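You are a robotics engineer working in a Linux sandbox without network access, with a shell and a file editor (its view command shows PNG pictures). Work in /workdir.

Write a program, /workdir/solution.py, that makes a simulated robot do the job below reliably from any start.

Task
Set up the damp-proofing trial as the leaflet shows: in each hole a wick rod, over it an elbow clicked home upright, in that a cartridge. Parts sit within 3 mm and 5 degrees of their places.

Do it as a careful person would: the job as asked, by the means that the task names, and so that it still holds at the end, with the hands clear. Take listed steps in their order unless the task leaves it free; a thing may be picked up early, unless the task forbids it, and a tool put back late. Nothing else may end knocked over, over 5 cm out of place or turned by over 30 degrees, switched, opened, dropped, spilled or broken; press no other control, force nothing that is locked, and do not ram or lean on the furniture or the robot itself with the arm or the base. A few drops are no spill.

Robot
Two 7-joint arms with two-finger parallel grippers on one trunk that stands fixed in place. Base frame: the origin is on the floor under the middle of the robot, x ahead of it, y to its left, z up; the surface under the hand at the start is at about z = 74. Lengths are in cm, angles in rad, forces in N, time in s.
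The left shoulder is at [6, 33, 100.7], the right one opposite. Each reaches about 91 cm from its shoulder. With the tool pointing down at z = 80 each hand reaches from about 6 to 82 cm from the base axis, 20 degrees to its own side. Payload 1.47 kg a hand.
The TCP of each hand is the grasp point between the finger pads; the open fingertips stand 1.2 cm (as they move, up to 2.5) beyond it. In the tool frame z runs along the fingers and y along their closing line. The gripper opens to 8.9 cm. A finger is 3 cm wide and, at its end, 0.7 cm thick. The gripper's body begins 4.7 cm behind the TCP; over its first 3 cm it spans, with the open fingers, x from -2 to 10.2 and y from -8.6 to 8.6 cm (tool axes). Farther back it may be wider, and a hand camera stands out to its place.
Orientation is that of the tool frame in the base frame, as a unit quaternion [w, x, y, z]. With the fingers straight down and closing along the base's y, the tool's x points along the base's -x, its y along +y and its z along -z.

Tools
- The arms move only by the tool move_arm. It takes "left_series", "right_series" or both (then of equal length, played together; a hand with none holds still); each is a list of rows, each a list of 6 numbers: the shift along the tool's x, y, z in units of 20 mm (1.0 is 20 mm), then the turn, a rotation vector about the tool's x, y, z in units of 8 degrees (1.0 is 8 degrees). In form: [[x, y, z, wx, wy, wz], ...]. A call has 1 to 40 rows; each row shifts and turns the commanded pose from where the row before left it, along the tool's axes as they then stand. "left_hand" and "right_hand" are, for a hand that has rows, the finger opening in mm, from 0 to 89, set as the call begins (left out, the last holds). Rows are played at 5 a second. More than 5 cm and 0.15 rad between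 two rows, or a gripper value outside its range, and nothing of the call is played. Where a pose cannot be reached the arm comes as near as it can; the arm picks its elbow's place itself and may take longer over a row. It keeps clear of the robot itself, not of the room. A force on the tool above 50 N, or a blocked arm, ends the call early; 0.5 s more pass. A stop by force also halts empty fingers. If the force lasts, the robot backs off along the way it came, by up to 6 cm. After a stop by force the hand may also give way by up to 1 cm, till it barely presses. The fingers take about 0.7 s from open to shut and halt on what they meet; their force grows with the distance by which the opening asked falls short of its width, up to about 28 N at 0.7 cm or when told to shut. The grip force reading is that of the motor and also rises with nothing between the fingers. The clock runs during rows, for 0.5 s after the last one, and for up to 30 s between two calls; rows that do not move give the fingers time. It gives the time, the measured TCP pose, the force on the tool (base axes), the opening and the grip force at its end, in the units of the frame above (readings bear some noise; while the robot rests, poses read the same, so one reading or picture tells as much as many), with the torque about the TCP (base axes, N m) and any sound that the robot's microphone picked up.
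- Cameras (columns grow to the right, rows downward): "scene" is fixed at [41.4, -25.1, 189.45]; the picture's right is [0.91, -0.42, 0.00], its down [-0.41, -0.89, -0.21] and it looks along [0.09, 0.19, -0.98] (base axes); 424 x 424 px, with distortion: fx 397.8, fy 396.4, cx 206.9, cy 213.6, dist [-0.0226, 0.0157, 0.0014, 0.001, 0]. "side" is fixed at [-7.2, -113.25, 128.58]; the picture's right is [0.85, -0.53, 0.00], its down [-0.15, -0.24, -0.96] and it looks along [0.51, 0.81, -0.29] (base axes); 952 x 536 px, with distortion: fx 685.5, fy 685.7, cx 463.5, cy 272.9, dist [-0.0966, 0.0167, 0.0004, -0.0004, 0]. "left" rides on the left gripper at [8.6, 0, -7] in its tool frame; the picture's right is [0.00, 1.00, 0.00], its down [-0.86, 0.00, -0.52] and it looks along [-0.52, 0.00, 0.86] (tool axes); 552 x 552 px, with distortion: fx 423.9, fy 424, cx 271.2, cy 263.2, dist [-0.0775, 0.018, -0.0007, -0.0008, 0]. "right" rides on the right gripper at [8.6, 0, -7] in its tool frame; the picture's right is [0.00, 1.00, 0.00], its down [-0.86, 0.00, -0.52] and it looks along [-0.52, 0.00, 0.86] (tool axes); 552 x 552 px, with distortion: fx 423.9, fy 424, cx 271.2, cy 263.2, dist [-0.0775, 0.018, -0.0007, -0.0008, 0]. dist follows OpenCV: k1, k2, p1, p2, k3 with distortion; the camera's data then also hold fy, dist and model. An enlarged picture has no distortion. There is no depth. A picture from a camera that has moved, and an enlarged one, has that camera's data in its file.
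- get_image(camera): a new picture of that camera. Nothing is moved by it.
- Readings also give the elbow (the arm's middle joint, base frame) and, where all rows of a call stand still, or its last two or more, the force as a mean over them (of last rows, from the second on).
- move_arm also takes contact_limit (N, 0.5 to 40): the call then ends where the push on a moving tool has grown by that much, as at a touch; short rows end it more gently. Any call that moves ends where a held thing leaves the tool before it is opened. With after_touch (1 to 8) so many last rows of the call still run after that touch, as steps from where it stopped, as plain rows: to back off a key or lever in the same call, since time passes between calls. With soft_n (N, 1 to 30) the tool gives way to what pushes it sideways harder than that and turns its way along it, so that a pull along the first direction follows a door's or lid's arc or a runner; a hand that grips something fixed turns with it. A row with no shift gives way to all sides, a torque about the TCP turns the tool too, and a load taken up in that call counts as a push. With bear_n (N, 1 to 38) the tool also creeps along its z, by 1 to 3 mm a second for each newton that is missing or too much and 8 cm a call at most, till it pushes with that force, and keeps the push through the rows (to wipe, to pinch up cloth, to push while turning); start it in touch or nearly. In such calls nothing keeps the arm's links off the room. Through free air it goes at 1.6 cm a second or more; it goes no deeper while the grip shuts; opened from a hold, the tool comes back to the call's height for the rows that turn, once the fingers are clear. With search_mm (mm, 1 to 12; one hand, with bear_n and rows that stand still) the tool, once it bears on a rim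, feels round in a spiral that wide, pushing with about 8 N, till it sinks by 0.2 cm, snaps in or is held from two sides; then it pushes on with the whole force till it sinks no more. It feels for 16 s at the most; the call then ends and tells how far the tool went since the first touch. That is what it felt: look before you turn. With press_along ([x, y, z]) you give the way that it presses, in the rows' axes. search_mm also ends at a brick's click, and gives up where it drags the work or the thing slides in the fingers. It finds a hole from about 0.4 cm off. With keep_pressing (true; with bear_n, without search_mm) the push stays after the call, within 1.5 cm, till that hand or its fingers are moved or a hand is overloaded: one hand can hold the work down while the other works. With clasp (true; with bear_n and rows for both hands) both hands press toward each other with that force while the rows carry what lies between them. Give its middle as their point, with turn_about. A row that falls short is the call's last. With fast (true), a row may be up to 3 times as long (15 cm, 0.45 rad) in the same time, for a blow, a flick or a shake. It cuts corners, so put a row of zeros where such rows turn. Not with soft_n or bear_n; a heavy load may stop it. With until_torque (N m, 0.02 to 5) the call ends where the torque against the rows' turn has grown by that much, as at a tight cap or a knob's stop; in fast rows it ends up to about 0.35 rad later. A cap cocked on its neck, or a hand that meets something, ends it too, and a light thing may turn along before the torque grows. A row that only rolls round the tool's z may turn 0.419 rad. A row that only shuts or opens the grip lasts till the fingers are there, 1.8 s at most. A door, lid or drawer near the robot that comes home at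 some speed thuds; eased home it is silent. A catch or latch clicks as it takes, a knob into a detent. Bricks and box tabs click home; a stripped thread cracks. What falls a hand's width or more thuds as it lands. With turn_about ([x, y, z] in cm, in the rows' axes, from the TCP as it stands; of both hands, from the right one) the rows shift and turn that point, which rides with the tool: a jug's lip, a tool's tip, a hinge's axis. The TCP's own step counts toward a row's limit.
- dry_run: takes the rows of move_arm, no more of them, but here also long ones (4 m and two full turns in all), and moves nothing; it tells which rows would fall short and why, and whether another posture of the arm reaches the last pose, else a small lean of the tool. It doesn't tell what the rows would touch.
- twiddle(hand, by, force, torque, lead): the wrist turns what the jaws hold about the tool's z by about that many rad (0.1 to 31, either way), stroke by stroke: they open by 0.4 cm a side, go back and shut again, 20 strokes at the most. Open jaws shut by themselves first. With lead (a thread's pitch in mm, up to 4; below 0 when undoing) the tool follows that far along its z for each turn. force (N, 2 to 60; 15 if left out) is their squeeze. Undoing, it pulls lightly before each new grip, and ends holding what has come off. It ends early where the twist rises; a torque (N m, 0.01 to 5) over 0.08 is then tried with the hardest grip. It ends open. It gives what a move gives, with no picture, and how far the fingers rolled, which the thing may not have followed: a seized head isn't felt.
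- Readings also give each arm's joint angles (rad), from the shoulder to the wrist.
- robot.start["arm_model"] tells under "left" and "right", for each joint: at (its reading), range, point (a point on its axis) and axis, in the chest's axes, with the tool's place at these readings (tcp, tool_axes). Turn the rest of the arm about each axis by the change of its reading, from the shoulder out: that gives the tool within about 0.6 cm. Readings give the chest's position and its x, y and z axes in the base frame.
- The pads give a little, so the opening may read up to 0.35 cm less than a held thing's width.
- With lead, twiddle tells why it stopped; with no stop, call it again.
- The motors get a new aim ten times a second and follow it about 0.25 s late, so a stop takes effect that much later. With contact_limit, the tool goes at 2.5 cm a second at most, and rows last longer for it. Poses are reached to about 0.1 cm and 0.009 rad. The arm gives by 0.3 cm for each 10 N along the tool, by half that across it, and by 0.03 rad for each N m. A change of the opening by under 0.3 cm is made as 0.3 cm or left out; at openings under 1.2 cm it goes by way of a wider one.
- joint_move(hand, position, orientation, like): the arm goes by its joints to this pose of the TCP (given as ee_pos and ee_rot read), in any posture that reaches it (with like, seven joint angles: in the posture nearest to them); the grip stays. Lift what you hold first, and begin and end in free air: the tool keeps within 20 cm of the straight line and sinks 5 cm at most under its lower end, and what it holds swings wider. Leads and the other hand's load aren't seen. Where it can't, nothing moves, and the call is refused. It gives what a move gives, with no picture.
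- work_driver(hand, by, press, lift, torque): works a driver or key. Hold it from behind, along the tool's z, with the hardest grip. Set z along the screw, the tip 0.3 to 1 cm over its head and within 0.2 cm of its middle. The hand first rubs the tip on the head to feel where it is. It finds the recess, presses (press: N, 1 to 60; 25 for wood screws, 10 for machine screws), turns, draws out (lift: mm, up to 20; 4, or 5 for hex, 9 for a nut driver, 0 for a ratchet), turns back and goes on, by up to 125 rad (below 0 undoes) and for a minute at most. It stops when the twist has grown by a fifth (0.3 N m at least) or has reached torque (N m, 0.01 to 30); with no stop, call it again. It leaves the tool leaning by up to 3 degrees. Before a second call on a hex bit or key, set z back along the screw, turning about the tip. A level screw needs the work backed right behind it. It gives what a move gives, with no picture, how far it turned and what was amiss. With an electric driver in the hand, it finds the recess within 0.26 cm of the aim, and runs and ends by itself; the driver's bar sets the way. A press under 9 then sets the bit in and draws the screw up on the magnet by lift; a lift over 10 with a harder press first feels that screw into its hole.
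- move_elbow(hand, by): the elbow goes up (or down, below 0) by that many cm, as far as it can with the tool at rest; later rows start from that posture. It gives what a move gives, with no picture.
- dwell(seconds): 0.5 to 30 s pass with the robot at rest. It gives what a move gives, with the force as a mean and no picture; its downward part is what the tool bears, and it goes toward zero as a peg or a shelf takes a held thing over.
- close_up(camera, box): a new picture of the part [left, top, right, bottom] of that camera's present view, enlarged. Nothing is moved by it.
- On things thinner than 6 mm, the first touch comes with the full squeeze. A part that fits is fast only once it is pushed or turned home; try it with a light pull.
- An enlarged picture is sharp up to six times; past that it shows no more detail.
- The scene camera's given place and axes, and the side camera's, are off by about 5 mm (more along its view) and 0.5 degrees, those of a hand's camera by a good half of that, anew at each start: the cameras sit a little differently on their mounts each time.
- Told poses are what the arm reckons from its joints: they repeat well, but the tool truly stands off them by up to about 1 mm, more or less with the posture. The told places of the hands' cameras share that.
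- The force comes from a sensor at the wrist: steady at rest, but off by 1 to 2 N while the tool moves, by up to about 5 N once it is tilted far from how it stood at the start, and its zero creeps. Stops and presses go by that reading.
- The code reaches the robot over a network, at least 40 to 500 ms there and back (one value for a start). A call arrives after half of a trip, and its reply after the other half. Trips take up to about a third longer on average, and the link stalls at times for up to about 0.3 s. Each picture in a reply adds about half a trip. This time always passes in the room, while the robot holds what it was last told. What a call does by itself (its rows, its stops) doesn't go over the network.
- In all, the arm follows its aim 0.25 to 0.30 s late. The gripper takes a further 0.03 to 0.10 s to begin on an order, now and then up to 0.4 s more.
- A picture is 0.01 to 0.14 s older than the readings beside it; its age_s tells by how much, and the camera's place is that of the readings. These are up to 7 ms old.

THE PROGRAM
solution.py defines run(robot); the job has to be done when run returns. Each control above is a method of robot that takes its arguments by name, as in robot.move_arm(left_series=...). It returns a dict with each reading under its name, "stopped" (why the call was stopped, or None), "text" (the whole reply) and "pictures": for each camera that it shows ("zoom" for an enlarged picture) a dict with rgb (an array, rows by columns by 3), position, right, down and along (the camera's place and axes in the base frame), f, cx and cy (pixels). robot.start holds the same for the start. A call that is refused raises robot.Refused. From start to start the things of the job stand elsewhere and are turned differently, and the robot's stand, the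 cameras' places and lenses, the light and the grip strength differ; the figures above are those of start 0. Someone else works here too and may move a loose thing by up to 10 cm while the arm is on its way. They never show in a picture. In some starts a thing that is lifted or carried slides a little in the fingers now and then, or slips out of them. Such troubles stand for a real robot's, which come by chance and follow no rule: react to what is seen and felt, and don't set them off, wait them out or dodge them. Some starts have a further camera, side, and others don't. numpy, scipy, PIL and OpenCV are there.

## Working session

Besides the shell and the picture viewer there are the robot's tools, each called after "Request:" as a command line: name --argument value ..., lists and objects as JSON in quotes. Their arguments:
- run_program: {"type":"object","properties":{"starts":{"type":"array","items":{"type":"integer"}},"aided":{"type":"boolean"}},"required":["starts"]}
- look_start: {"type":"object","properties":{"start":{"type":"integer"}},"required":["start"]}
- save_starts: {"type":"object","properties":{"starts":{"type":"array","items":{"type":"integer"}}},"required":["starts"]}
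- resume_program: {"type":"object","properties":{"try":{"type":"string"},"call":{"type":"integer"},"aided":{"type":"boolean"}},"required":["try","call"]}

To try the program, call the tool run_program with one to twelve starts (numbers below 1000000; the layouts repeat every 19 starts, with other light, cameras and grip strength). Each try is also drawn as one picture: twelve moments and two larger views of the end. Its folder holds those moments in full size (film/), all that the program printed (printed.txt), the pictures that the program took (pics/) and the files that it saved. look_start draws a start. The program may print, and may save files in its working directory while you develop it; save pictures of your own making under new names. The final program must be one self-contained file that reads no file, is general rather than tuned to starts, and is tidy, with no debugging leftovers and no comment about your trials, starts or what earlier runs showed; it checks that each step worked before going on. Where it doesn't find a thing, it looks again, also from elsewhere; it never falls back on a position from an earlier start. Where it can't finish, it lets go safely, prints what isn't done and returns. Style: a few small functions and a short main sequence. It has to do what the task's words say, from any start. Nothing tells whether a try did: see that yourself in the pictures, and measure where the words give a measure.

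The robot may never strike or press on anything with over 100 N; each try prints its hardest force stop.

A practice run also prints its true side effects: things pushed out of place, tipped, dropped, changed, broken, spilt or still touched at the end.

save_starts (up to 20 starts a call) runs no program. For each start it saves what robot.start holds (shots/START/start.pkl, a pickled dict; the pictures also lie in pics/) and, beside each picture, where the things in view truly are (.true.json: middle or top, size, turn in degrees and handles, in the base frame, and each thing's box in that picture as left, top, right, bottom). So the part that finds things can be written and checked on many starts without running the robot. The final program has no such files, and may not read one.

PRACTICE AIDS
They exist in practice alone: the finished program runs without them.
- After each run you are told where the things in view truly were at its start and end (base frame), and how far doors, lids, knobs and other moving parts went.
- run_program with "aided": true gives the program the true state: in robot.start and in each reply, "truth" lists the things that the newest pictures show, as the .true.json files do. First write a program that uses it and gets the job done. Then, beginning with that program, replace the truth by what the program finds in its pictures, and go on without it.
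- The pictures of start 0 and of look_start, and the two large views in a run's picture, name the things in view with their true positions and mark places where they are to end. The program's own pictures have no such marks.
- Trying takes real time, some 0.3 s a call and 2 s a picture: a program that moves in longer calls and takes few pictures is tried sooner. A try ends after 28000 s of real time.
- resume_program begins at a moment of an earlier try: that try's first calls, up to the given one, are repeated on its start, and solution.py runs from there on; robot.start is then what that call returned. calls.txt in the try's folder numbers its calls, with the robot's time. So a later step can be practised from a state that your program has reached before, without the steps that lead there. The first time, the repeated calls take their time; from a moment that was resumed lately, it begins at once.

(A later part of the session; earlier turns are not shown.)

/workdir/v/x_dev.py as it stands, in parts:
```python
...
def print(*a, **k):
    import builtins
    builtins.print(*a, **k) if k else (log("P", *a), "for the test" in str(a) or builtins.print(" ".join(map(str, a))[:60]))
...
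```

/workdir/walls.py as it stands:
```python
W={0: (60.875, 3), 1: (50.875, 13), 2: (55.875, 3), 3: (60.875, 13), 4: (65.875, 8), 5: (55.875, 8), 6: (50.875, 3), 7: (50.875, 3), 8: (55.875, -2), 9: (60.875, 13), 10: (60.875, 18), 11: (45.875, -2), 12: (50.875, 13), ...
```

Request:
run_program --starts '[62,63,64,65,66,67,68,69,70,71,72,73]'

```text
start 62: the program ran to its end; ended at 1174 s after 573 calls; force stops 0; side effects: none; picture: runs/030_start62/film.png
truly, at the start (base frame, cm): wick rod middle [42.4, 27.0, 76.0], turned -100.0 degrees; fluid cartridge middle [39.0, -10.1, 81.2], turned 49.0 degrees; wick rod middle [41.6, 22.6, 76.0], turned -100.0 degrees; fluid cartridge middle [63.9, -36.7, 81.2], turned -156.0 degrees; wick rod middle [40.9, 18.3, 76.0], turned -100.0 degrees; fluid cartridge middle [67.2, -21.9, 81.2], turned 86.0 degrees; wick rod middle [40.1, 13.9, 76.0], turned -100.0 degrees; fluid cartridge middle [47.3, -42.7, 81.2], turned -12.0 degrees; wick rod middle [39.3, 9.4, 76.0], turned -100.0 degrees; fluid cartridge middle [48.7, -2.6, 81.2], turned -80.0 degrees; feed elbow middle [47.5, 52.8, 76.5], turned -95.0 degrees; feed elbow middle [37.3, 42.0, 76.5], turned -90.0 degrees; feed elbow middle [38.4, 36.6, 76.5], turned -101.0 degrees; feed elbow middle [58.6, 42.3, 76.5], turned -117.0 degrees; feed elbow middle [49.3, 37.3, 76.5], turned -105.0 degrees; cartridge block middle [49.0, -28.0, 75.4], turned -90.0 degrees
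truly, at the end (base frame, cm): wick rod middle [58.8, -12.0, 80.9], turned 90.0 degrees; fluid cartridge middle [51.3, 28.0, 89.5], turned 64.0 degrees; wick rod middle [58.8, -2.0, 80.9], turned -90.0 degrees; fluid cartridge middle [51.3, -2.0, 89.5], turned -111.0 degrees; wick rod middle [58.7, 8.0, 80.9], turned -90.0 degrees; fluid cartridge middle [51.3, 8.0, 89.4], turned 116.0 degrees; wick rod middle [58.8, 18.0, 80.9], turned -90.0 degrees; fluid cartridge middle [51.2, -12.0, 89.5], turned 33.0 degrees; wick rod middle [58.8, 28.0, 80.9], turned -90.0 degrees; fluid cartridge middle [51.3, 18.0, 89.5], turned -65.0 degrees; feed elbow middle [53.5, 28.0, 82.3], turned -90.0 degrees; feed elbow middle [53.5, -2.0, 82.3], turned -90.0 degrees; feed elbow middle [53.5, 8.0, 82.3], turned -90.0 degrees; feed elbow middle [53.5, -12.0, 82.3], turned -90.0 degrees; feed elbow middle [53.5, 18.0, 82.3], turned -90.0 degrees

start 63: the program ran to its end; ended at 939 s after 488 calls; force stops 0; side effects: none; picture: runs/030_start63/film.png
truly, at the start (base frame, cm): wick rod middle [39.9, 21.8, 76.0], turned -122.0 degrees; fluid cartridge middle [26.2, -35.0, 81.2], turned -172.0 degrees; wick rod middle [37.6, 18.0, 76.0], turned -122.0 degrees; fluid cartridge middle [66.9, -20.2, 81.2], turned 36.0 degrees; wick rod middle [35.3, 14.3, 76.0], turned -122.0 degrees; fluid cartridge middle [68.5, -34.8, 81.2], turned 27.0 degrees; wick rod middle [32.9, 10.5, 76.0], turned -122.0 degrees; fluid cartridge middle [55.2, -26.9, 81.2], turned 23.0 degrees; wick rod middle [30.5, 6.7, 76.0], turned -122.0 degrees; fluid cartridge middle [42.3, -18.1, 81.2], turned 153.0 degrees; feed elbow middle [43.9, 45.8, 76.5], turned -82.0 degrees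; feed elbow middle [30.0, 36.4, 76.5], turned -93.0 degrees; feed elbow middle [29.8, 30.2, 76.5], turned -80.0 degrees; feed elbow middle [51.6, 40.3, 76.5], turned -96.0 degrees; feed elbow middle [40.7, 35.0, 76.5], turned -102.0 degrees; cartridge block middle [44.3, -33.8, 75.4], turned -90.0 degrees
truly, at the end (base frame, cm): wick rod middle [53.8, -17.0, 80.9], turned -90.0 degrees; fluid cartridge middle [46.3, 3.0, 89.5], turned -127.0 degrees; wick rod middle [53.8, 23.0, 80.9], turned 90.0 degrees; fluid cartridge middle [46.3, 23.0, 89.5], turned 81.0 degrees; wick rod middle [53.8, 13.0, 80.9], turned -90.0 degrees; fluid cartridge middle [46.3, -17.0, 89.5], turned 57.0 degrees; wick rod middle [53.8, 3.0, 80.9], turned -90.0 degrees; fluid cartridge middle [46.3, 13.0, 89.4], turned 68.0 degrees; wick rod middle [53.8, -7.0, 80.9], turned -90.0 degrees; fluid cartridge middle [46.3, -7.0, 89.5], turned 168.0 degrees; feed elbow middle [48.5, -17.0, 82.3], turned -90.0 degrees; feed elbow middle [48.5, 3.0, 82.3], turned -90.0 degrees; feed elbow middle [48.5, -7.0, 82.3], turned -90.0 degrees; feed elbow middle [48.5, 13.0, 82.3], turned -90.0 degrees; feed elbow middle [48.5, 23.0, 82.3], turned -90.0 degrees; cartridge block middle [44.3, -33.8, 75.4], turned -90.0 degrees

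start 64: the program ran to its end; ended at 829 s after 517 calls; force stops 0; side effects: none; picture: runs/030_start64/film.png
truly, at the start (base frame, cm): wick rod middle [35.8, 13.7, 76.0], turned -72.0 degrees; fluid cartridge middle [29.0, -31.3, 81.2], turned 14.0 degrees; wick rod middle [37.2, 9.4, 76.0], turned -72.0 degrees; fluid cartridge middle [66.4, -5.4, 81.2], turned -33.0 degrees; wick rod middle [38.6, 5.3, 76.0], turned -72.0 degrees; fluid cartridge middle [32.1, -16.7, 81.2], turned -84.0 degrees; wick rod middle [39.9, 1.0, 76.0], turned -72.0 degrees; fluid cartridge middle [78.7, -28.2, 81.2], turned 1.0 degrees; wick rod middle [41.3, -3.3, 76.0], turned -72.0 degrees; fluid cartridge middle [39.6, -19.7, 81.2], turned -178.0 degrees; feed elbow middle [30.5, 44.6, 76.5], turned -116.0 degrees; feed elbow middle [42.5, 27.5, 76.5], turned -87.0 degrees; feed elbow middle [32.2, 35.4, 76.5], turned -113.0 degrees; feed elbow middle [55.8, 35.7, 76.5], turned -94.0 degrees; feed elbow middle [46.6, 36.3, 76.5], turned -83.0 degrees; wick rest middle [38.6, 5.2, 74.9], turned -72.0 degrees
truly, at the end (base frame, cm): wick rod middle [53.8, 23.0, 80.9], turned -90.0 degrees; fluid cartridge middle [46.3, 13.0, 89.5], turned 59.0 degrees; wick rod middle [53.8, 13.0, 80.9], turned -90.0 degrees; fluid cartridge middle [46.4, 23.0, 89.5], turned -19.0 degrees; wick rod middle [53.8, -17.0, 80.9], turned -90.0 degrees; fluid cartridge middle [46.3, -7.0, 89.5], turned -84.0 degrees; wick rod middle [53.8, 3.0, 80.9], turned -90.0 degrees; fluid cartridge middle [46.3, -17.0, 89.5], turned 17.0 degrees; wick rod middle [53.8, -7.0, 80.9], turned -90.0 degrees; fluid cartridge middle [46.3, 3.0, 89.5], turned -163.0 degrees;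 feed elbow middle [48.5, 13.0, 82.3], turned -90.0 degrees; feed elbow middle [48.5, 23.0, 82.3], turned -90.0 degrees; feed elbow middle [48.5, 3.0, 82.3], turned -90.0 degrees; feed elbow middle [48.5, -17.0, 82.3], turned -90.0 degrees; feed elbow middle [48.5, -7.0, 82.3], turned -90.0 degrees
Setback: out of reach

start 65: the program ran to its end; ended at 936 s after 520 calls; force stops 0; side effects: none; picture: runs/030_start65/film.png
truly, at the start (base frame, cm): wick rod middle [35.9, 6.6, 76.0], turned -82.0 degrees; fluid cartridge middle [65.8, -49.3, 81.2], turned -50.0 degrees; wick rod middle [36.5, 2.2, 76.0], turned -82.0 degrees; fluid cartridge middle [72.6, -30.4, 81.2], turned 55.0 degrees; wick rod middle [37.1, -2.2, 76.0], turned -82.0 degrees; fluid cartridge middle [48.7, -7.2, 81.2], turned -47.0 degrees; wick rod middle [37.8, -6.6, 76.0], turned -82.0 degrees; fluid cartridge middle [46.8, -50.3, 81.2], turned -140.0 degrees; wick rod middle [38.5, -11.1, 76.0], turned -82.0 degrees; fluid cartridge middle [35.3, -47.7, 81.2], turned -11.0 degrees; feed elbow middle [46.1, 40.0, 76.5], turned -63.0 degrees; feed elbow middle [35.6, 30.4, 76.5], turned -104.0 degrees; feed elbow middle [39.9, 17.4, 76.5], turned -114.0 degrees; feed elbow middle [50.0, 33.0, 76.5], turned -89.0 degrees; feed elbow middle [49.2, 19.1, 76.5], turned -79.0 degrees; cartridge block middle [49.0, -38.0, 75.4], turned -90.0 degrees
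truly, at the end (base frame, cm): wick rod middle [58.8, 18.0, 80.9], turned -90.0 degrees; fluid cartridge middle [51.3, -22.0, 89.5], turned -20.0 degrees; wick rod middle [58.8, 8.0, 80.9], turned -90.0 degrees; fluid cartridge middle [51.3, 17.9, 89.4], turned 101.0 degrees; wick rod middle [58.8, -2.0, 80.9], turned -90.0 degrees; fluid cartridge middle [51.2, 8.0, 89.5], turned -32.0 degrees; wick rod middle [58.8, -22.0, 80.9], turned -90.0 degrees; fluid cartridge middle [51.4, -12.0, 89.5], turned -94.0 degrees; wick rod middle [58.8, -12.0, 80.9], turned -90.0 degrees; fluid cartridge middle [51.3, -2.0, 89.4], turned 49.0 degrees; feed elbow middle [53.5, -2.0, 82.3], turned -90.0 degrees; feed elbow middle [53.5, -22.0, 82.3], turned -90.0 degrees; feed elbow middle [53.5, 8.0, 82.3], turned -90.0 degrees; feed elbow middle [53.5, -12.0, 82.3], turned -90.0 degrees; feed elbow middle [53.5, 18.0, 82.3], turned -90.0 degrees

start 66: the program ran to its end; ended at 889 s after 543 calls; force stops 0; side effects: none; picture: runs/030_start66/film.png
truly, at the start (base frame, cm): wick rod middle [43.5, 33.3, 76.0], turned -101.0 degrees; fluid cartridge middle [59.5, -36.1, 81.2], turned 6.0 degrees; wick rod middle [42.7, 28.9, 76.0], turned -101.0 degrees; fluid cartridge middle [52.5, -5.1, 81.2], turned 9.0 degrees; wick rod middle [41.8, 24.6, 76.0], turned -101.0 degrees; fluid cartridge middle [46.5, -34.6, 81.2], turned 1.0 degrees; wick rod middle [41.0, 20.2, 76.0], turned -101.0 degrees; fluid cartridge middle [61.6, -17.5, 81.2], turned 31.0 degrees; wick rod middle [40.1, 15.8, 76.0], turned -101.0 degrees; fluid cartridge middle [41.5, -13.9, 81.2], turned 171.0 degrees; feed elbow middle [54.6, 54.3, 76.5], turned -98.0 degrees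; feed elbow middle [43.5, 48.0, 76.5], turned -120.0 degrees; feed elbow middle [41.5, 40.7, 76.5], turned -72.0 degrees; feed elbow middle [63.0, 45.4, 76.5], turned -60.0 degrees; feed elbow middle [54.9, 37.8, 76.5], turned -100.0 degrees; wick rest middle [41.8, 24.6, 74.9], turned -101.0 degrees
truly, at the end (base frame, cm): wick rod middle [63.8, 13.0, 80.9], turned 90.0 degrees; fluid cartridge middle [56.3, 3.1, 89.5], turned 50.0 degrees; wick rod middle [63.8, -7.0, 80.9], turned 90.0 degrees; fluid cartridge middle [56.4, 23.1, 89.5], turned 38.0 degrees; wick rod middle [63.8, 3.0, 80.9], turned 90.0 degrees; fluid cartridge middle [56.3, 33.0, 89.4], turned 61.0 degrees; wick rod middle [63.8, 23.0, 80.9], turned -90.0 degrees; fluid cartridge middle [56.4, 13.1, 89.5], turned 16.0 degrees; wick rod middle [63.8, 33.0, 80.9], turned -90.0 degrees; fluid cartridge middle [56.3, -7.0, 89.4], turned 171.0 degrees; feed elbow middle [58.5, 3.0, 82.3], turned -90.0 degrees; feed elbow middle [58.5, 13.0, 82.3], turned -90.0 degrees; feed elbow middle [58.5, 23.0, 82.3], turned -90.0 degrees; feed elbow middle [58.5, -7.0, 82.3], turned -90.0 degrees; feed elbow middle [58.5, 33.0, 82.3], turned -90.0 degrees

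start 67: the program ran to its end; ended at 1079 s after 600 calls; force stops 0; side effects: none; picture: runs/030_start67/film.png
truly, at the start (base frame, cm): wick rod middle [41.2, 29.3, 76.0], turned -89.0 degrees; fluid cartridge middle [77.4, -12.0, 81.2], turned -129.0 degrees; wick rod middle [41.3, 24.8, 76.0], turned -89.0 degrees; fluid cartridge middle [55.5, 23.3, 81.2], turned -158.0 degrees; wick rod middle [41.3, 20.5, 76.0], turned -89.0 degrees; fluid cartridge middle [76.1, 3.1, 81.2], turned 83.0 degrees; wick rod middle [41.4, 16.0, 76.0], turned -89.0 degrees; fluid cartridge middle [55.9, 12.4, 81.2], turned 114.0 degrees; wick rod middle [41.5, 11.5, 76.0], turned -89.0 degrees; fluid cartridge middle [54.1, -29.1, 81.2], turned -103.0 degrees; feed elbow middle [45.9, 62.0, 76.5], turned -119.0 degrees; feed elbow middle [43.8, 38.4, 76.5], turned -118.0 degrees; feed elbow middle [43.7, 48.1, 76.5], turned -89.0 degrees; feed elbow middle [66.4, 59.6, 76.5], turned -120.0 degrees; feed elbow middle [54.9, 46.1, 76.5], turned -73.0 degrees; cartridge block middle [54.0, -18.0, 75.4], turned -90.0 degrees
truly, at the end (base frame, cm): wick rod middle [63.8, 38.0, 80.9], turned 90.0 degrees; fluid cartridge middle [56.3, 18.0, 89.4], turned -103.0 degrees; wick rod middle [63.8, -2.0, 80.9], turned -90.0 degrees; fluid cartridge middle [56.3, 8.0, 89.5], turned -173.0 degrees; wick rod middle [63.8, 8.0, 80.9], turned -90.0 degrees; fluid cartridge middle [56.4, 38.1, 89.5], turned 112.0 degrees; wick rod middle [63.8, 18.0, 80.9], turned -90.0 degrees; fluid cartridge middle [56.4, -1.9, 89.6], turned 114.0 degrees; wick rod middle [63.8, 28.0, 80.9], turned -90.0 degrees; fluid cartridge middle [56.3, 28.1, 89.4], turned -58.0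 degrees; feed elbow middle [58.5, 28.0, 82.3], turned -90.0 degrees; feed elbow middle [58.5, 38.0, 82.3], turned -90.0 degrees; feed elbow middle [58.5, 18.0, 82.3], turned -90.0 degrees; feed elbow middle [58.5, -2.0, 82.3], turned -90.0 degrees; feed elbow middle [58.5, 8.0, 82.3], turned -90.0 degrees
Setback: the wick rod has slid too far in the fingers
Setback: stopped in row 14 (left hand): the held thing left the tool; the commanded pose is now the measured one

start 68: the program ran to its end; ended at 994 s after 619 calls; force stops 0; side effects: none; picture: runs/030_start68/film.png
truly, at the start (base frame, cm): wick rod middle [24.7, 14.0, 76.0], turned -82.0 degrees; fluid cartridge middle [38.6, -9.3, 81.2], turned -104.0 degrees; wick rod middle [25.3, 9.6, 76.0], turned -82.0 degrees; fluid cartridge middle [46.8, -45.9, 81.2], turned -175.0 degrees; wick rod middle [25.9, 5.3, 76.0], turned -82.0 degrees; fluid cartridge middle [32.1, -46.3, 81.2], turned -40.0 degrees; wick rod middle [26.5, 0.8, 76.0], turned -82.0 degrees; fluid cartridge middle [63.8, -29.9, 81.2], turned 46.0 degrees; wick rod middle [27.2, -3.6, 76.0], turned -82.0 degrees; fluid cartridge middle [37.1, -23.0, 81.2], turned 143.0 degrees; feed elbow middle [37.0, 45.5, 76.5], turned -112.0 degrees; feed elbow middle [34.2, 39.2, 76.5], turned -78.0 degrees; feed elbow middle [27.1, 27.8, 76.5], turned -70.0 degrees; feed elbow middle [49.7, 36.2, 76.5], turned -73.0 degrees; feed elbow middle [40.1, 33.4, 76.5], turned -93.0 degrees; wick rest middle [25.9, 5.2, 74.9], turned -82.0 degrees
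truly, at the end (base frame, cm): wick rod middle [48.8, -12.0, 80.9], turned 90.0 degrees; fluid cartridge middle [41.2, -12.0, 89.5], turned -105.0 degrees; wick rod middle [48.8, -2.0, 80.9], turned -90.0 degrees; fluid cartridge middle [41.3, -2.0, 89.5], turned -120.0 degrees; wick rod middle [48.7, 8.0, 80.9], turned -90.0 degrees; fluid cartridge middle [41.3, 8.0, 89.5], turned 35.0 degrees; wick rod middle [48.8, 18.0, 80.9], turned -90.0 degrees; fluid cartridge middle [41.3, 17.9, 89.5], turned 97.0 degrees; wick rod middle [48.8, -22.0, 80.9], turned -90.0 degrees; fluid cartridge middle [41.2, -22.0, 89.5], turned 147.0 degrees; feed elbow middle [43.5, 8.0, 82.3], turned -90.0 degrees; feed elbow middle [43.5, -12.0, 82.3], turned -90.0 degrees; feed elbow middle [43.5, 18.0, 82.3], turned -90.0 degrees; feed elbow middle [43.5, -22.0, 82.3], turned -90.0 degrees; feed elbow middle [43.5, -2.0, 82.3], turned -90.0 degrees; cartridge block middle [39.0, -38.0, 75.4], turned -90.0 degrees
Setback: stopped in row 11 (right hand): the held thing left the tool; the commanded pose is now the measured one
Setback: the wick rod has slid too far in the fingers
Setback: the elbow is not where it was
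Setback: stopped in row 40 (right hand): the held thing left the tool; the commanded pose is now the measured one

start 69: the program ran to its end; ended at 1083 s after 533 calls; force stops 0; side effects: none; picture: runs/030_start69/film.png
truly, at the start (base frame, cm): wick rod middle [34.8, 32.9, 76.0], turned -98.0 degrees; fluid cartridge middle [44.3, -9.1, 81.2], turned 163.0 degrees; wick rod middle [34.2, 28.5, 76.0], turned -98.0 degrees; fluid cartridge middle [30.0, -7.0, 81.2], turned 134.0 degrees; wick rod middle [33.6, 24.2, 76.0], turned -98.0 degrees; fluid cartridge middle [48.2, -33.5, 81.2], turned 112.0 degrees; wick rod middle [33.0, 19.7, 76.0], turned -98.0 degrees; fluid cartridge middle [32.0, -34.6, 81.2], turned -113.0 degrees; wick rod middle [32.4, 15.2, 76.0], turned -98.0 degrees; fluid cartridge middle [33.8, -15.9, 81.2], turned 20.0 degrees; feed elbow middle [35.7, 58.8, 76.5], turned -75.0 degrees; feed elbow middle [30.0, 50.0, 76.5], turned -97.0 degrees; feed elbow middle [31.5, 43.6, 76.5], turned -100.0 degrees; feed elbow middle [56.1, 53.6, 76.5], turned -123.0 degrees; feed elbow middle [41.4, 40.8, 76.5], turned -94.0 degrees; wick rest middle [33.6, 24.1, 74.9], turned -98.0 degrees
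truly, at the end (base frame, cm): wick rod middle [53.8, -7.0, 80.9], turned 90.0 degrees; fluid cartridge middle [46.3, 23.0, 89.5], turned -167.0 degrees; wick rod middle [53.8, 3.0, 80.9], turned 90.0 degrees; fluid cartridge middle [46.4, 3.0, 89.5], turned 134.0 degrees; wick rod middle [53.8, 13.0, 80.9], turned -90.0 degrees; fluid cartridge middle [46.3, 13.0, 89.4], turned 157.0 degrees; wick rod middle [53.8, 23.0, 80.9], turned -91.0 degrees; fluid cartridge middle [46.3, -6.9, 89.5], turned -82.0 degrees; wick rod middle [53.8, 33.0, 80.9], turned -90.0 degrees; fluid cartridge middle [46.2, 33.0, 89.5], turned 49.0 degrees; feed elbow middle [48.5, -7.0, 82.3], turned -90.0 degrees; feed elbow middle [48.5, 3.0, 82.3], turned -90.0 degrees; feed elbow middle [48.5, 13.0, 82.3], turned -90.0 degrees; feed elbow middle [48.5, 23.0, 82.3], turned -90.0 degrees; feed elbow middle [48.5, 33.0, 82.3], turned -90.0 degrees

start 70: the program ran to its end; ended at 940 s after 539 calls; force stops 0; side effects: none; picture: runs/030_start70/film.png
truly, at the start (base frame, cm): wick rod middle [29.6, 9.6, 76.0], turned -90.0 degrees; fluid cartridge middle [43.6, -4.4, 81.2], turned 113.0 degrees; wick rod middle [29.6, 5.1, 76.0], turned -90.0 degrees; fluid cartridge middle [37.8, -32.8, 81.2], turned -166.0 degrees; wick rod middle [29.6, 0.7, 76.0], turned -90.0 degrees; fluid cartridge middle [62.6, -31.1, 81.2], turned 53.0 degrees; wick rod middle [29.6, -3.8, 76.0], turned -90.0 degrees; fluid cartridge middle [62.3, -17.6, 81.2], turned -89.0 degrees; wick rod middle [29.6, -8.3, 76.0], turned -90.0 degrees; fluid cartridge middle [39.7, 9.0, 81.2], turned 72.0 degrees; feed elbow middle [38.0, 58.7, 76.5], turned -82.0 degrees; feed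 elbow middle [27.7, 46.3, 76.5], turned -66.0 degrees; feed elbow middle [38.7, 27.7, 76.5], turned -55.0 degrees; feed elbow middle [29.8, 36.1, 76.5], turned -113.0 degrees; feed elbow middle [49.4, 46.0, 76.5], turned -92.0 degrees; cartridge block middle [39.0, -23.0, 75.4], turned -90.0 degrees
truly, at the end (base frame, cm): wick rod middle [48.8, 33.0, 80.9], turned 90.0 degrees; fluid cartridge middle [41.3, 3.0, 89.5], turned 112.0 degrees; wick rod middle [48.8, 23.0, 80.9], turned -90.0 degrees; fluid cartridge middle [41.3, 13.1, 89.5], turned -122.0 degrees; wick rod middle [48.8, 13.0, 80.9], turned -90.0 degrees; fluid cartridge middle [41.3, -7.0, 89.5], turned 83.0 degrees; wick rod middle [48.8, 3.0, 80.9], turned -90.0 degrees; fluid cartridge middle [41.3, 23.1, 89.5], turned -44.0 degrees; wick rod middle [48.8, -7.0, 80.9], turned -90.0 degrees; fluid cartridge middle [41.3, 33.0, 89.5], turned 117.0 degrees; feed elbow middle [43.5, 13.0, 82.3], turned -90.0 degrees; feed elbow middle [43.5, 3.0, 82.3], turned -90.0 degrees; feed elbow middle [43.5, 23.0, 82.3], turned -90.0 degrees; feed elbow middle [43.5, 33.0, 82.3], turned -90.0 degrees; feed elbow middle [43.5, -7.0, 82.3], turned -90.0 degrees

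start 71: the program ran to its end; ended at 1615 s after 885 calls; force stops 0; side effects: none; picture: runs/030_start71/film.png
truly, at the start (base frame, cm): wick rod middle [44.8, 18.9, 76.0], turned -83.0 degrees; fluid cartridge middle [44.4, -47.7, 81.2], turned -142.0 degrees; wick rod middle [45.3, 14.4, 76.0], turned -83.0 degrees; fluid cartridge middle [53.4, -24.1, 81.2], turned 71.0 degrees; wick rod middle [45.8, 10.1, 76.0], turned -83.0 degrees; fluid cartridge middle [70.7, -30.8, 81.2], turned -109.0 degrees; wick rod middle [46.4, 5.6, 76.0], turned -83.0 degrees; fluid cartridge middle [51.8, -9.3, 81.2], turned 76.0 degrees; wick rod middle [46.9, 1.2, 76.0], turned -83.0 degrees; fluid cartridge middle [46.0, -21.6, 81.2], turned -99.0 degrees; feed elbow middle [38.5, 40.1, 76.5], turned -105.0 degrees; feed elbow middle [35.8, 32.2, 76.5], turned -96.0 degrees; feed elbow middle [34.7, 24.6, 76.5], turned -64.0 degrees; feed elbow middle [51.1, 35.2, 76.5], turned -94.0 degrees; feed elbow middle [48.1, 25.8, 76.5], turned -101.0 degrees; wick rest middle [45.8, 10.0, 74.9], turned -83.0 degrees
truly, at the end (base frame, cm): wick rod middle [58.8, -12.0, 80.9], turned -90.0 degrees; fluid cartridge middle [51.3, 8.0, 89.5], turned -82.0 degrees; wick rod middle [58.8, -2.0, 80.9], turned -90.0 degrees; fluid cartridge middle [51.3, -2.0, 89.4], turned 100.0 degrees; wick rod middle [58.8, 8.0, 80.9], turned -90.0 degrees; fluid cartridge middle [51.3, -22.0, 89.5], turned -126.0 degrees; wick rod middle [58.8, 18.0, 80.9], turned -90.0 degrees; fluid cartridge middle [51.3, 18.0, 89.5], turned 107.0 degrees; wick rod middle [58.8, -22.0, 80.9], turned -90.0 degrees; fluid cartridge middle [51.2, -12.0, 89.5], turned -82.0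 degrees; feed elbow middle [53.5, -22.0, 82.3], turned -90.0 degrees; feed elbow middle [53.5, -2.0, 82.3], turned -90.0 degrees; feed elbow middle [53.5, 18.0, 82.3], turned -90.0 degrees; feed elbow middle [53.5, 8.0, 82.3], turned -90.0 degrees; feed elbow middle [53.5, -12.0, 82.3], turned -90.0 degrees
Setback: the wick rod has slid too far in the fingers
Setback: stopped (left hand): the held thing left the tool; the commanded pose is now the measured one
Setback: stopped in row 9 (left hand): the held thing left the tool; the commanded pose is now the measured one
Setback: the elbow has slid too far in the fingers
Setback: the elbow has slid too far in the fingers
Setback: stopped in row 10 (right hand): the held thing left the tool; the commanded pose is now the measured one
Setback: the elbow is not where it was
Setback: stopped in row 24 (right hand): the held thing left the tool; the commanded pose is now the measured one

start 72: the program ran to its end; ended at 958 s after 549 calls; force stops 0; side effects: none; picture: runs/030_start72/film.png
truly, at the start (base frame, cm): wick rod middle [39.6, 22.3, 76.0], turned -84.0 degrees; fluid cartridge middle [44.9, -13.5, 81.2], turned 114.0 degrees; wick rod middle [40.1, 17.8, 76.0], turned -84.0 degrees; fluid cartridge middle [65.3, -14.4, 81.2], turned 138.0 degrees; wick rod middle [40.6, 13.5, 76.0], turned -84.0 degrees; fluid cartridge middle [49.6, -45.9, 81.2], turned -85.0 degrees; wick rod middle [41.1, 9.0, 76.0], turned -84.0 degrees; fluid cartridge middle [32.6, -18.7, 81.2], turned 33.0 degrees; wick rod middle [41.5, 4.5, 76.0], turned -84.0 degrees; fluid cartridge middle [40.8, -45.3, 81.2], turned 43.0 degrees; feed elbow middle [37.2, 45.1, 76.5], turned -102.0 degrees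; feed elbow middle [31.5, 36.6, 76.5], turned -87.0 degrees; feed elbow middle [32.0, 31.5, 76.5], turned -79.0 degrees; feed elbow middle [48.0, 42.1, 76.5], turned -68.0 degrees; feed elbow middle [49.2, 34.8, 76.5], turned -69.0 degrees; wick rest middle [40.6, 13.4, 74.9], turned -84.0 degrees
truly, at the end (base frame, cm): wick rod middle [53.8, -17.0, 80.9], turned -90.0 degrees; fluid cartridge middle [46.3, -17.1, 89.4], turned 99.0 degrees; wick rod middle [53.8, -7.0, 80.9], turned -90.0 degrees; fluid cartridge middle [46.4, 23.0, 89.5], turned -177.0 degrees; wick rod middle [53.8, 13.0, 80.9], turned -90.0 degrees; fluid cartridge middle [46.3, -7.0, 89.5], turned -40.0 degrees; wick rod middle [53.8, 23.0, 80.9], turned -90.0 degrees; fluid cartridge middle [46.3, 13.1, 89.5], turned 48.0 degrees; wick rod middle [53.8, 3.0, 80.9], turned -90.0 degrees; fluid cartridge middle [46.3, 3.0, 89.5], turned 103.0 degrees; feed elbow middle [48.5, 13.0, 82.3], turned -90.0 degrees; feed elbow middle [48.5, -17.0, 82.3], turned -90.0 degrees; feed elbow middle [48.5, -7.0, 82.3], turned -90.0 degrees; feed elbow middle [48.5, 23.0, 82.3], turned -90.0 degrees; feed elbow middle [48.5, 3.0, 82.3], turned -90.0 degrees

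start 73: the program ran to its end; ended at 1351 s after 768 calls; force stops 0; side effects: none; picture: runs/030_start73/film.png
truly, at the start (base frame, cm): wick rod middle [38.6, 19.7, 76.0], turned -102.0 degrees; fluid cartridge middle [50.1, -17.5, 81.2], turned -179.0 degrees; wick rod middle [37.6, 15.3, 76.0], turned -102.0 degrees; fluid cartridge middle [46.8, -36.2, 81.2], turned -112.0 degrees; wick rod middle [36.7, 11.1, 76.0], turned -102.0 degrees; fluid cartridge middle [37.6, -16.5, 81.2], turned 157.0 degrees; wick rod middle [35.7, 6.7, 76.0], turned -102.0 degrees; fluid cartridge middle [49.6, -6.7, 81.2], turned -92.0 degrees; wick rod middle [34.8, 2.3, 76.0], turned -102.0 degrees; fluid cartridge middle [54.7, -37.8, 81.2], turned -103.0 degrees; feed elbow middle [37.6, 48.9, 76.5], turned -98.0 degrees; feed elbow middle [37.6, 28.4, 76.5], turned -84.0 degrees; feed elbow middle [48.9, 30.3, 76.5], turned -70.0 degrees; feed elbow middle [59.4, 41.4, 76.5], turned -67.0 degrees; feed elbow middle [44.4, 40.3, 76.5], turned -69.0 degrees; wick rest middle [36.7, 11.0, 74.9], turned -102.0 degrees
truly, at the end (base frame, cm): wick rod middle [58.8, -12.0, 80.9], turned -90.0 degrees; fluid cartridge middle [51.3, -12.0, 89.5], turned 171.0 degrees; wick rod middle [58.8, -2.0, 80.9], turned -90.0 degrees; fluid cartridge middle [51.4, 28.0, 89.5], turned -52.0 degrees; wick rod middle [58.8, 8.0, 80.9], turned -90.0 degrees; fluid cartridge middle [51.3, 7.9, 89.4], turned 173.0 degrees; wick rod middle [58.8, 18.0, 80.9], turned -90.0 degrees; fluid cartridge middle [51.3, -2.0, 89.5], turned -92.0 degrees; wick rod middle [58.7, 28.0, 80.9], turned -90.0 degrees; fluid cartridge middle [51.3, 18.0, 89.5], turned -43.0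 degrees; feed elbow middle [53.5, 8.0, 82.3], turned -90.0 degrees; feed elbow middle [53.5, 18.0, 82.3], turned -90.0 degrees; feed elbow middle [53.5, 28.0, 82.3], turned -90.0 degrees; feed elbow middle [53.5, -12.0, 82.3], turned -90.0 degrees; feed elbow middle [53.5, -2.0, 82.3], turned -90.0 degrees
Setback: stopped in row 9 (left hand): the held thing left the tool; the commanded pose is now the measured one
Setback: the elbow is not where it was
Setback: the elbow has slid too far in the fingers
Setback: stopped in row 5 (right hand): the held thing left the tool; the commanded pose is now the measured one
```

```bash
cd /workdir && ls runs/030_start71 runs/030_start71/film && head -20 runs/030_start71/calls.txt && cat walls.py | head -30; for s in 62 63 64 65 66 67 68 69 70 71 72 73; do echo "== $s: $(grep -c . runs/030_start$s/calls.txt) calls; snap $(grep -ci snap runs/030_start$s/calls.txt)"; cat runs/030_start$s/printed.txt | cut -c1-100; done
```

```text
runs/030_start71:
calls.txt
film
film.png
pics
printed.txt
solution.py

runs/030_start71/film:
00_0s.png
01_76s.png
02_112s.png
03_185s.png
04_257s.png
05_396s.png
06_549s.png
07_800s.png
08_938s.png
09_1159s.png
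10_1354s.png
11_1615s.png
1 2.5 s joint_move
2 9.2 s joint_move
3 9.4 s get_image
4 16.4 s joint_move
5 16.6 s get_image
6 23.6 s joint_move
7 23.8 s get_image
8 30.6 s joint_move
9 37.0 s joint_move
10 37.2 s get_image
11 44.2 s joint_move
12 44.3 s get_image
13 46.0 s joint_move
14 46.2 s get_image
15 68.8 s joint_move
16 70.5 s move_arm
17 70.7 s get_image
18 71.6 s dry_run
19 73.3 s move_arm
20 73.5 s get_image
W={0: (60.875, 3), 1: (50.875, 13), 2: (55.875, 3), 3: (60.875, 13), 4: (65.875, 8), 5: (55.875, 8), 6: (50.875, 3), 7: (50.875, 3), 8: (55.875, -2), 9: (60.875, 13), 10: (60.875, 18), 11: (45.875, -2), 12: (50.875, 13), 13: (45.875, 13), 14: (55.875, -2), 15: (50.875, 3), 16: (55.875, 8), 17: (60.875, 8), 18: (55.875, -2)}
== 62: 573 calls; snap 0
== 63: 488 calls; snap 0
== 64: 517 calls; snap 0
Setback: out of reach
== 65: 520 calls; snap 0
== 66: 543 calls; snap 0
== 67: 600 calls; snap 0
Setback: the wick rod has slid too far in the fingers
Setback: stopped in row 14 (left hand): the held thing left the tool; the commanded pose is now the 
== 68: 618 calls; snap 0
Setback: stopped in row 11 (right hand): the held thing left the tool; the commanded pose is now the
Setback: the wick rod has slid too far in the fingers
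Setback: the elbow is not where it was
Setback: stopped in row 40 (right hand): the held thing left the tool; the commanded pose is now the
== 69: 533 calls; snap 0
== 70: 539 calls; snap 0
== 71: 885 calls; snap 0
Setback: the wick rod has slid too far in the fingers
Setback: stopped (left hand): the held thing left the tool; the commanded pose is now the measured o
Setback: stopped in row 9 (left hand): the held thing left the tool; the commanded pose is now the m
Setback: the elbow has slid too far in the fingers
Setback: the elbow has slid too far in the fingers
Setback: stopped in row 10 (right hand): the held thing left the tool; the commanded pose is now the
Setback: the elbow is not where it was
Setback: stopped in row 24 (right hand): the held thing left the tool; the commanded pose is now the
== 72: 549 calls; snap 0
== 73: 768 calls; snap 0
Setback: stopped in row 9 (left hand): the held thing left the tool; the commanded pose is now the m
Setback: the elbow is not where it was
Setback: the elbow has slid too far in the fingers
Setback: stopped in row 5 (right hand): the held thing left the tool; the commanded pose is now the 
```

View /workdir/runs/030_start71/film.png

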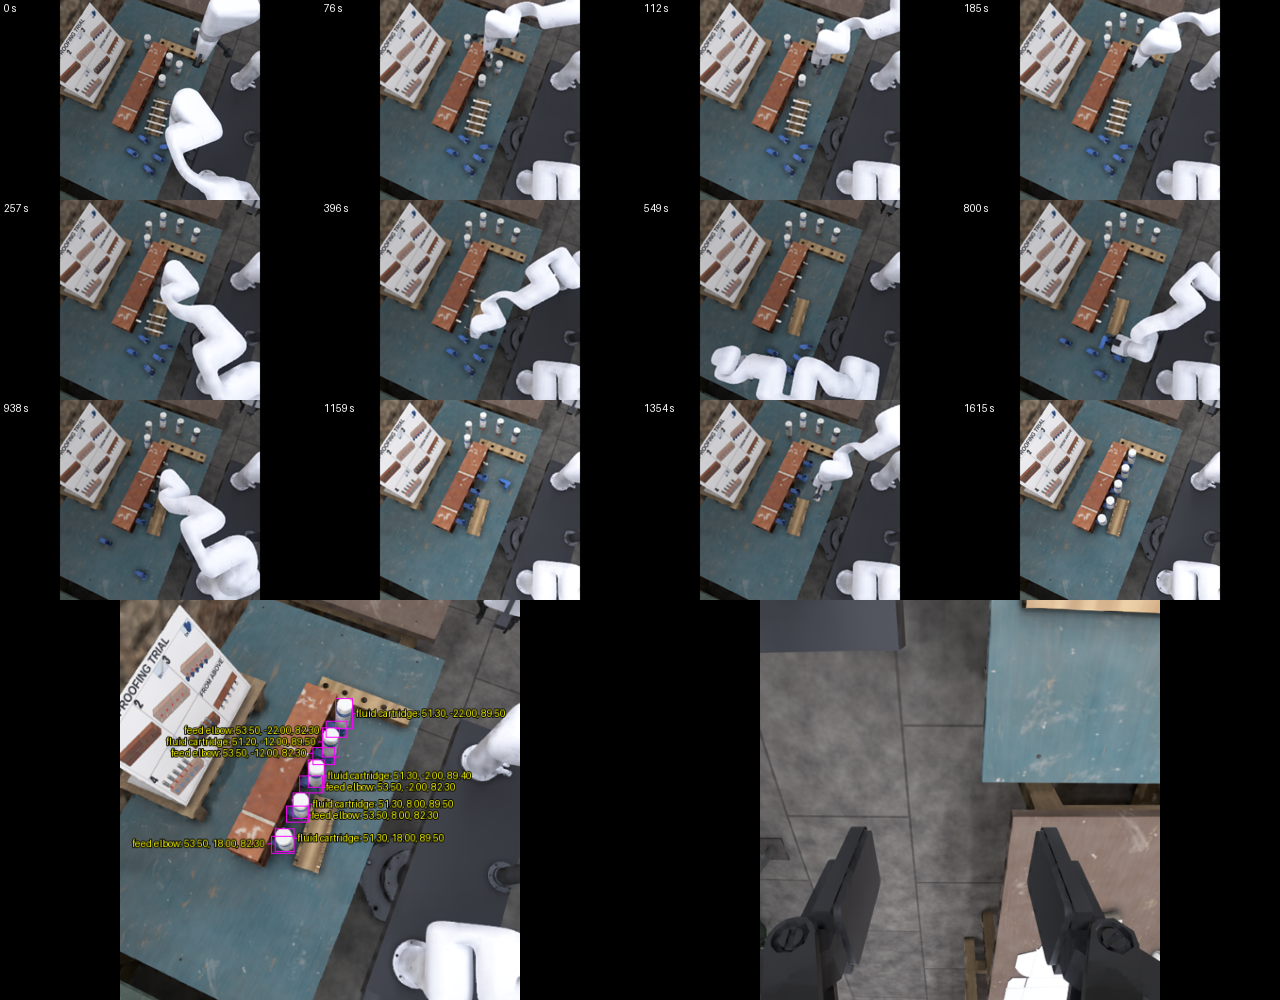

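```bash
cd /workdir && cmp solution.py runs/030_start73/solution.py && echo same_file; cat runs/030_start*/printed.txt | sed 's/stopped.*left the tool.*/slipped out/' | sort | uniq -c; grep -l "left the tool" runs/030_start*/printed.txt; python3 - <<'E'
import numpy as np
from walls import W
for s,c,hy in ((67,(56.4,-1.9,89.6),-2),(67,(56.4,38.1,89.5),38),(66,(56.4,23.1,89.5),23)):
    t=np.array([W[s%19][0]-4.65,hy,89.45]); print(s,t,round(float(np.linalg.norm(c-t)),3))
E
grep -c "snap" runs/029_start5*/log.txt | head -3
```

```text
same_file
      1 Setback: out of reach
      9 Setback: slipped out
      3 Setback: the elbow has slid too far in the fingers
      3 Setback: the elbow is not where it was
      3 Setback: the wick rod has slid too far in the fingers
runs/030_start67/printed.txt
runs/030_start68/printed.txt
runs/030_start71/printed.txt
runs/030_start73/printed.txt
67 [56.225 -2.    89.45 ] 0.251
67 [56.225 38.    89.45 ] 0.208
66 [56.225 23.    89.45 ] 0.208
runs/029_start50/log.txt:10
runs/029_start51/log.txt:10
runs/029_start52/log.txt:10
```

View /workdir/runs/030_start67/film.png

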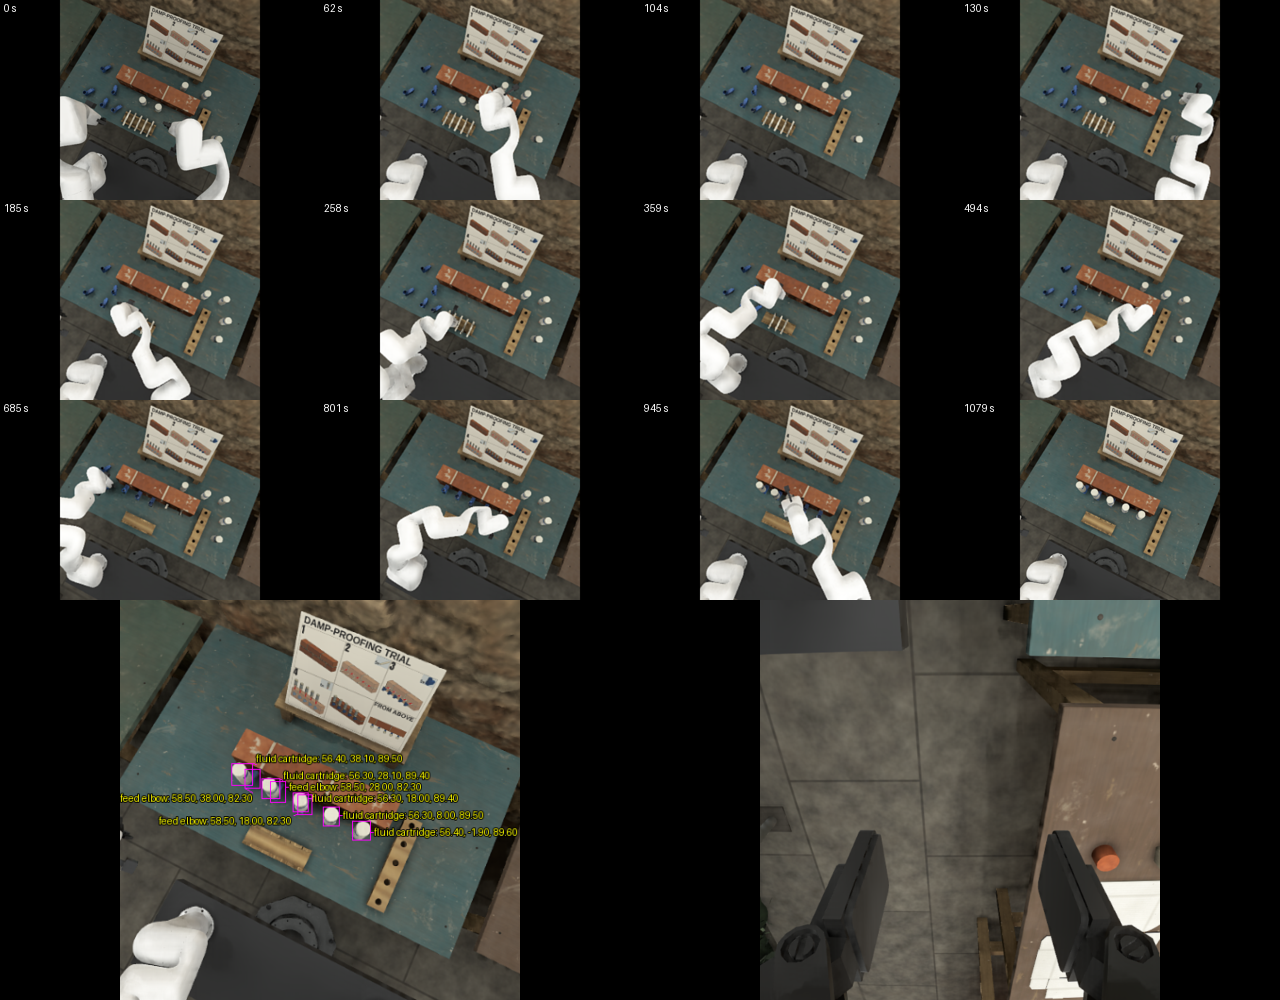

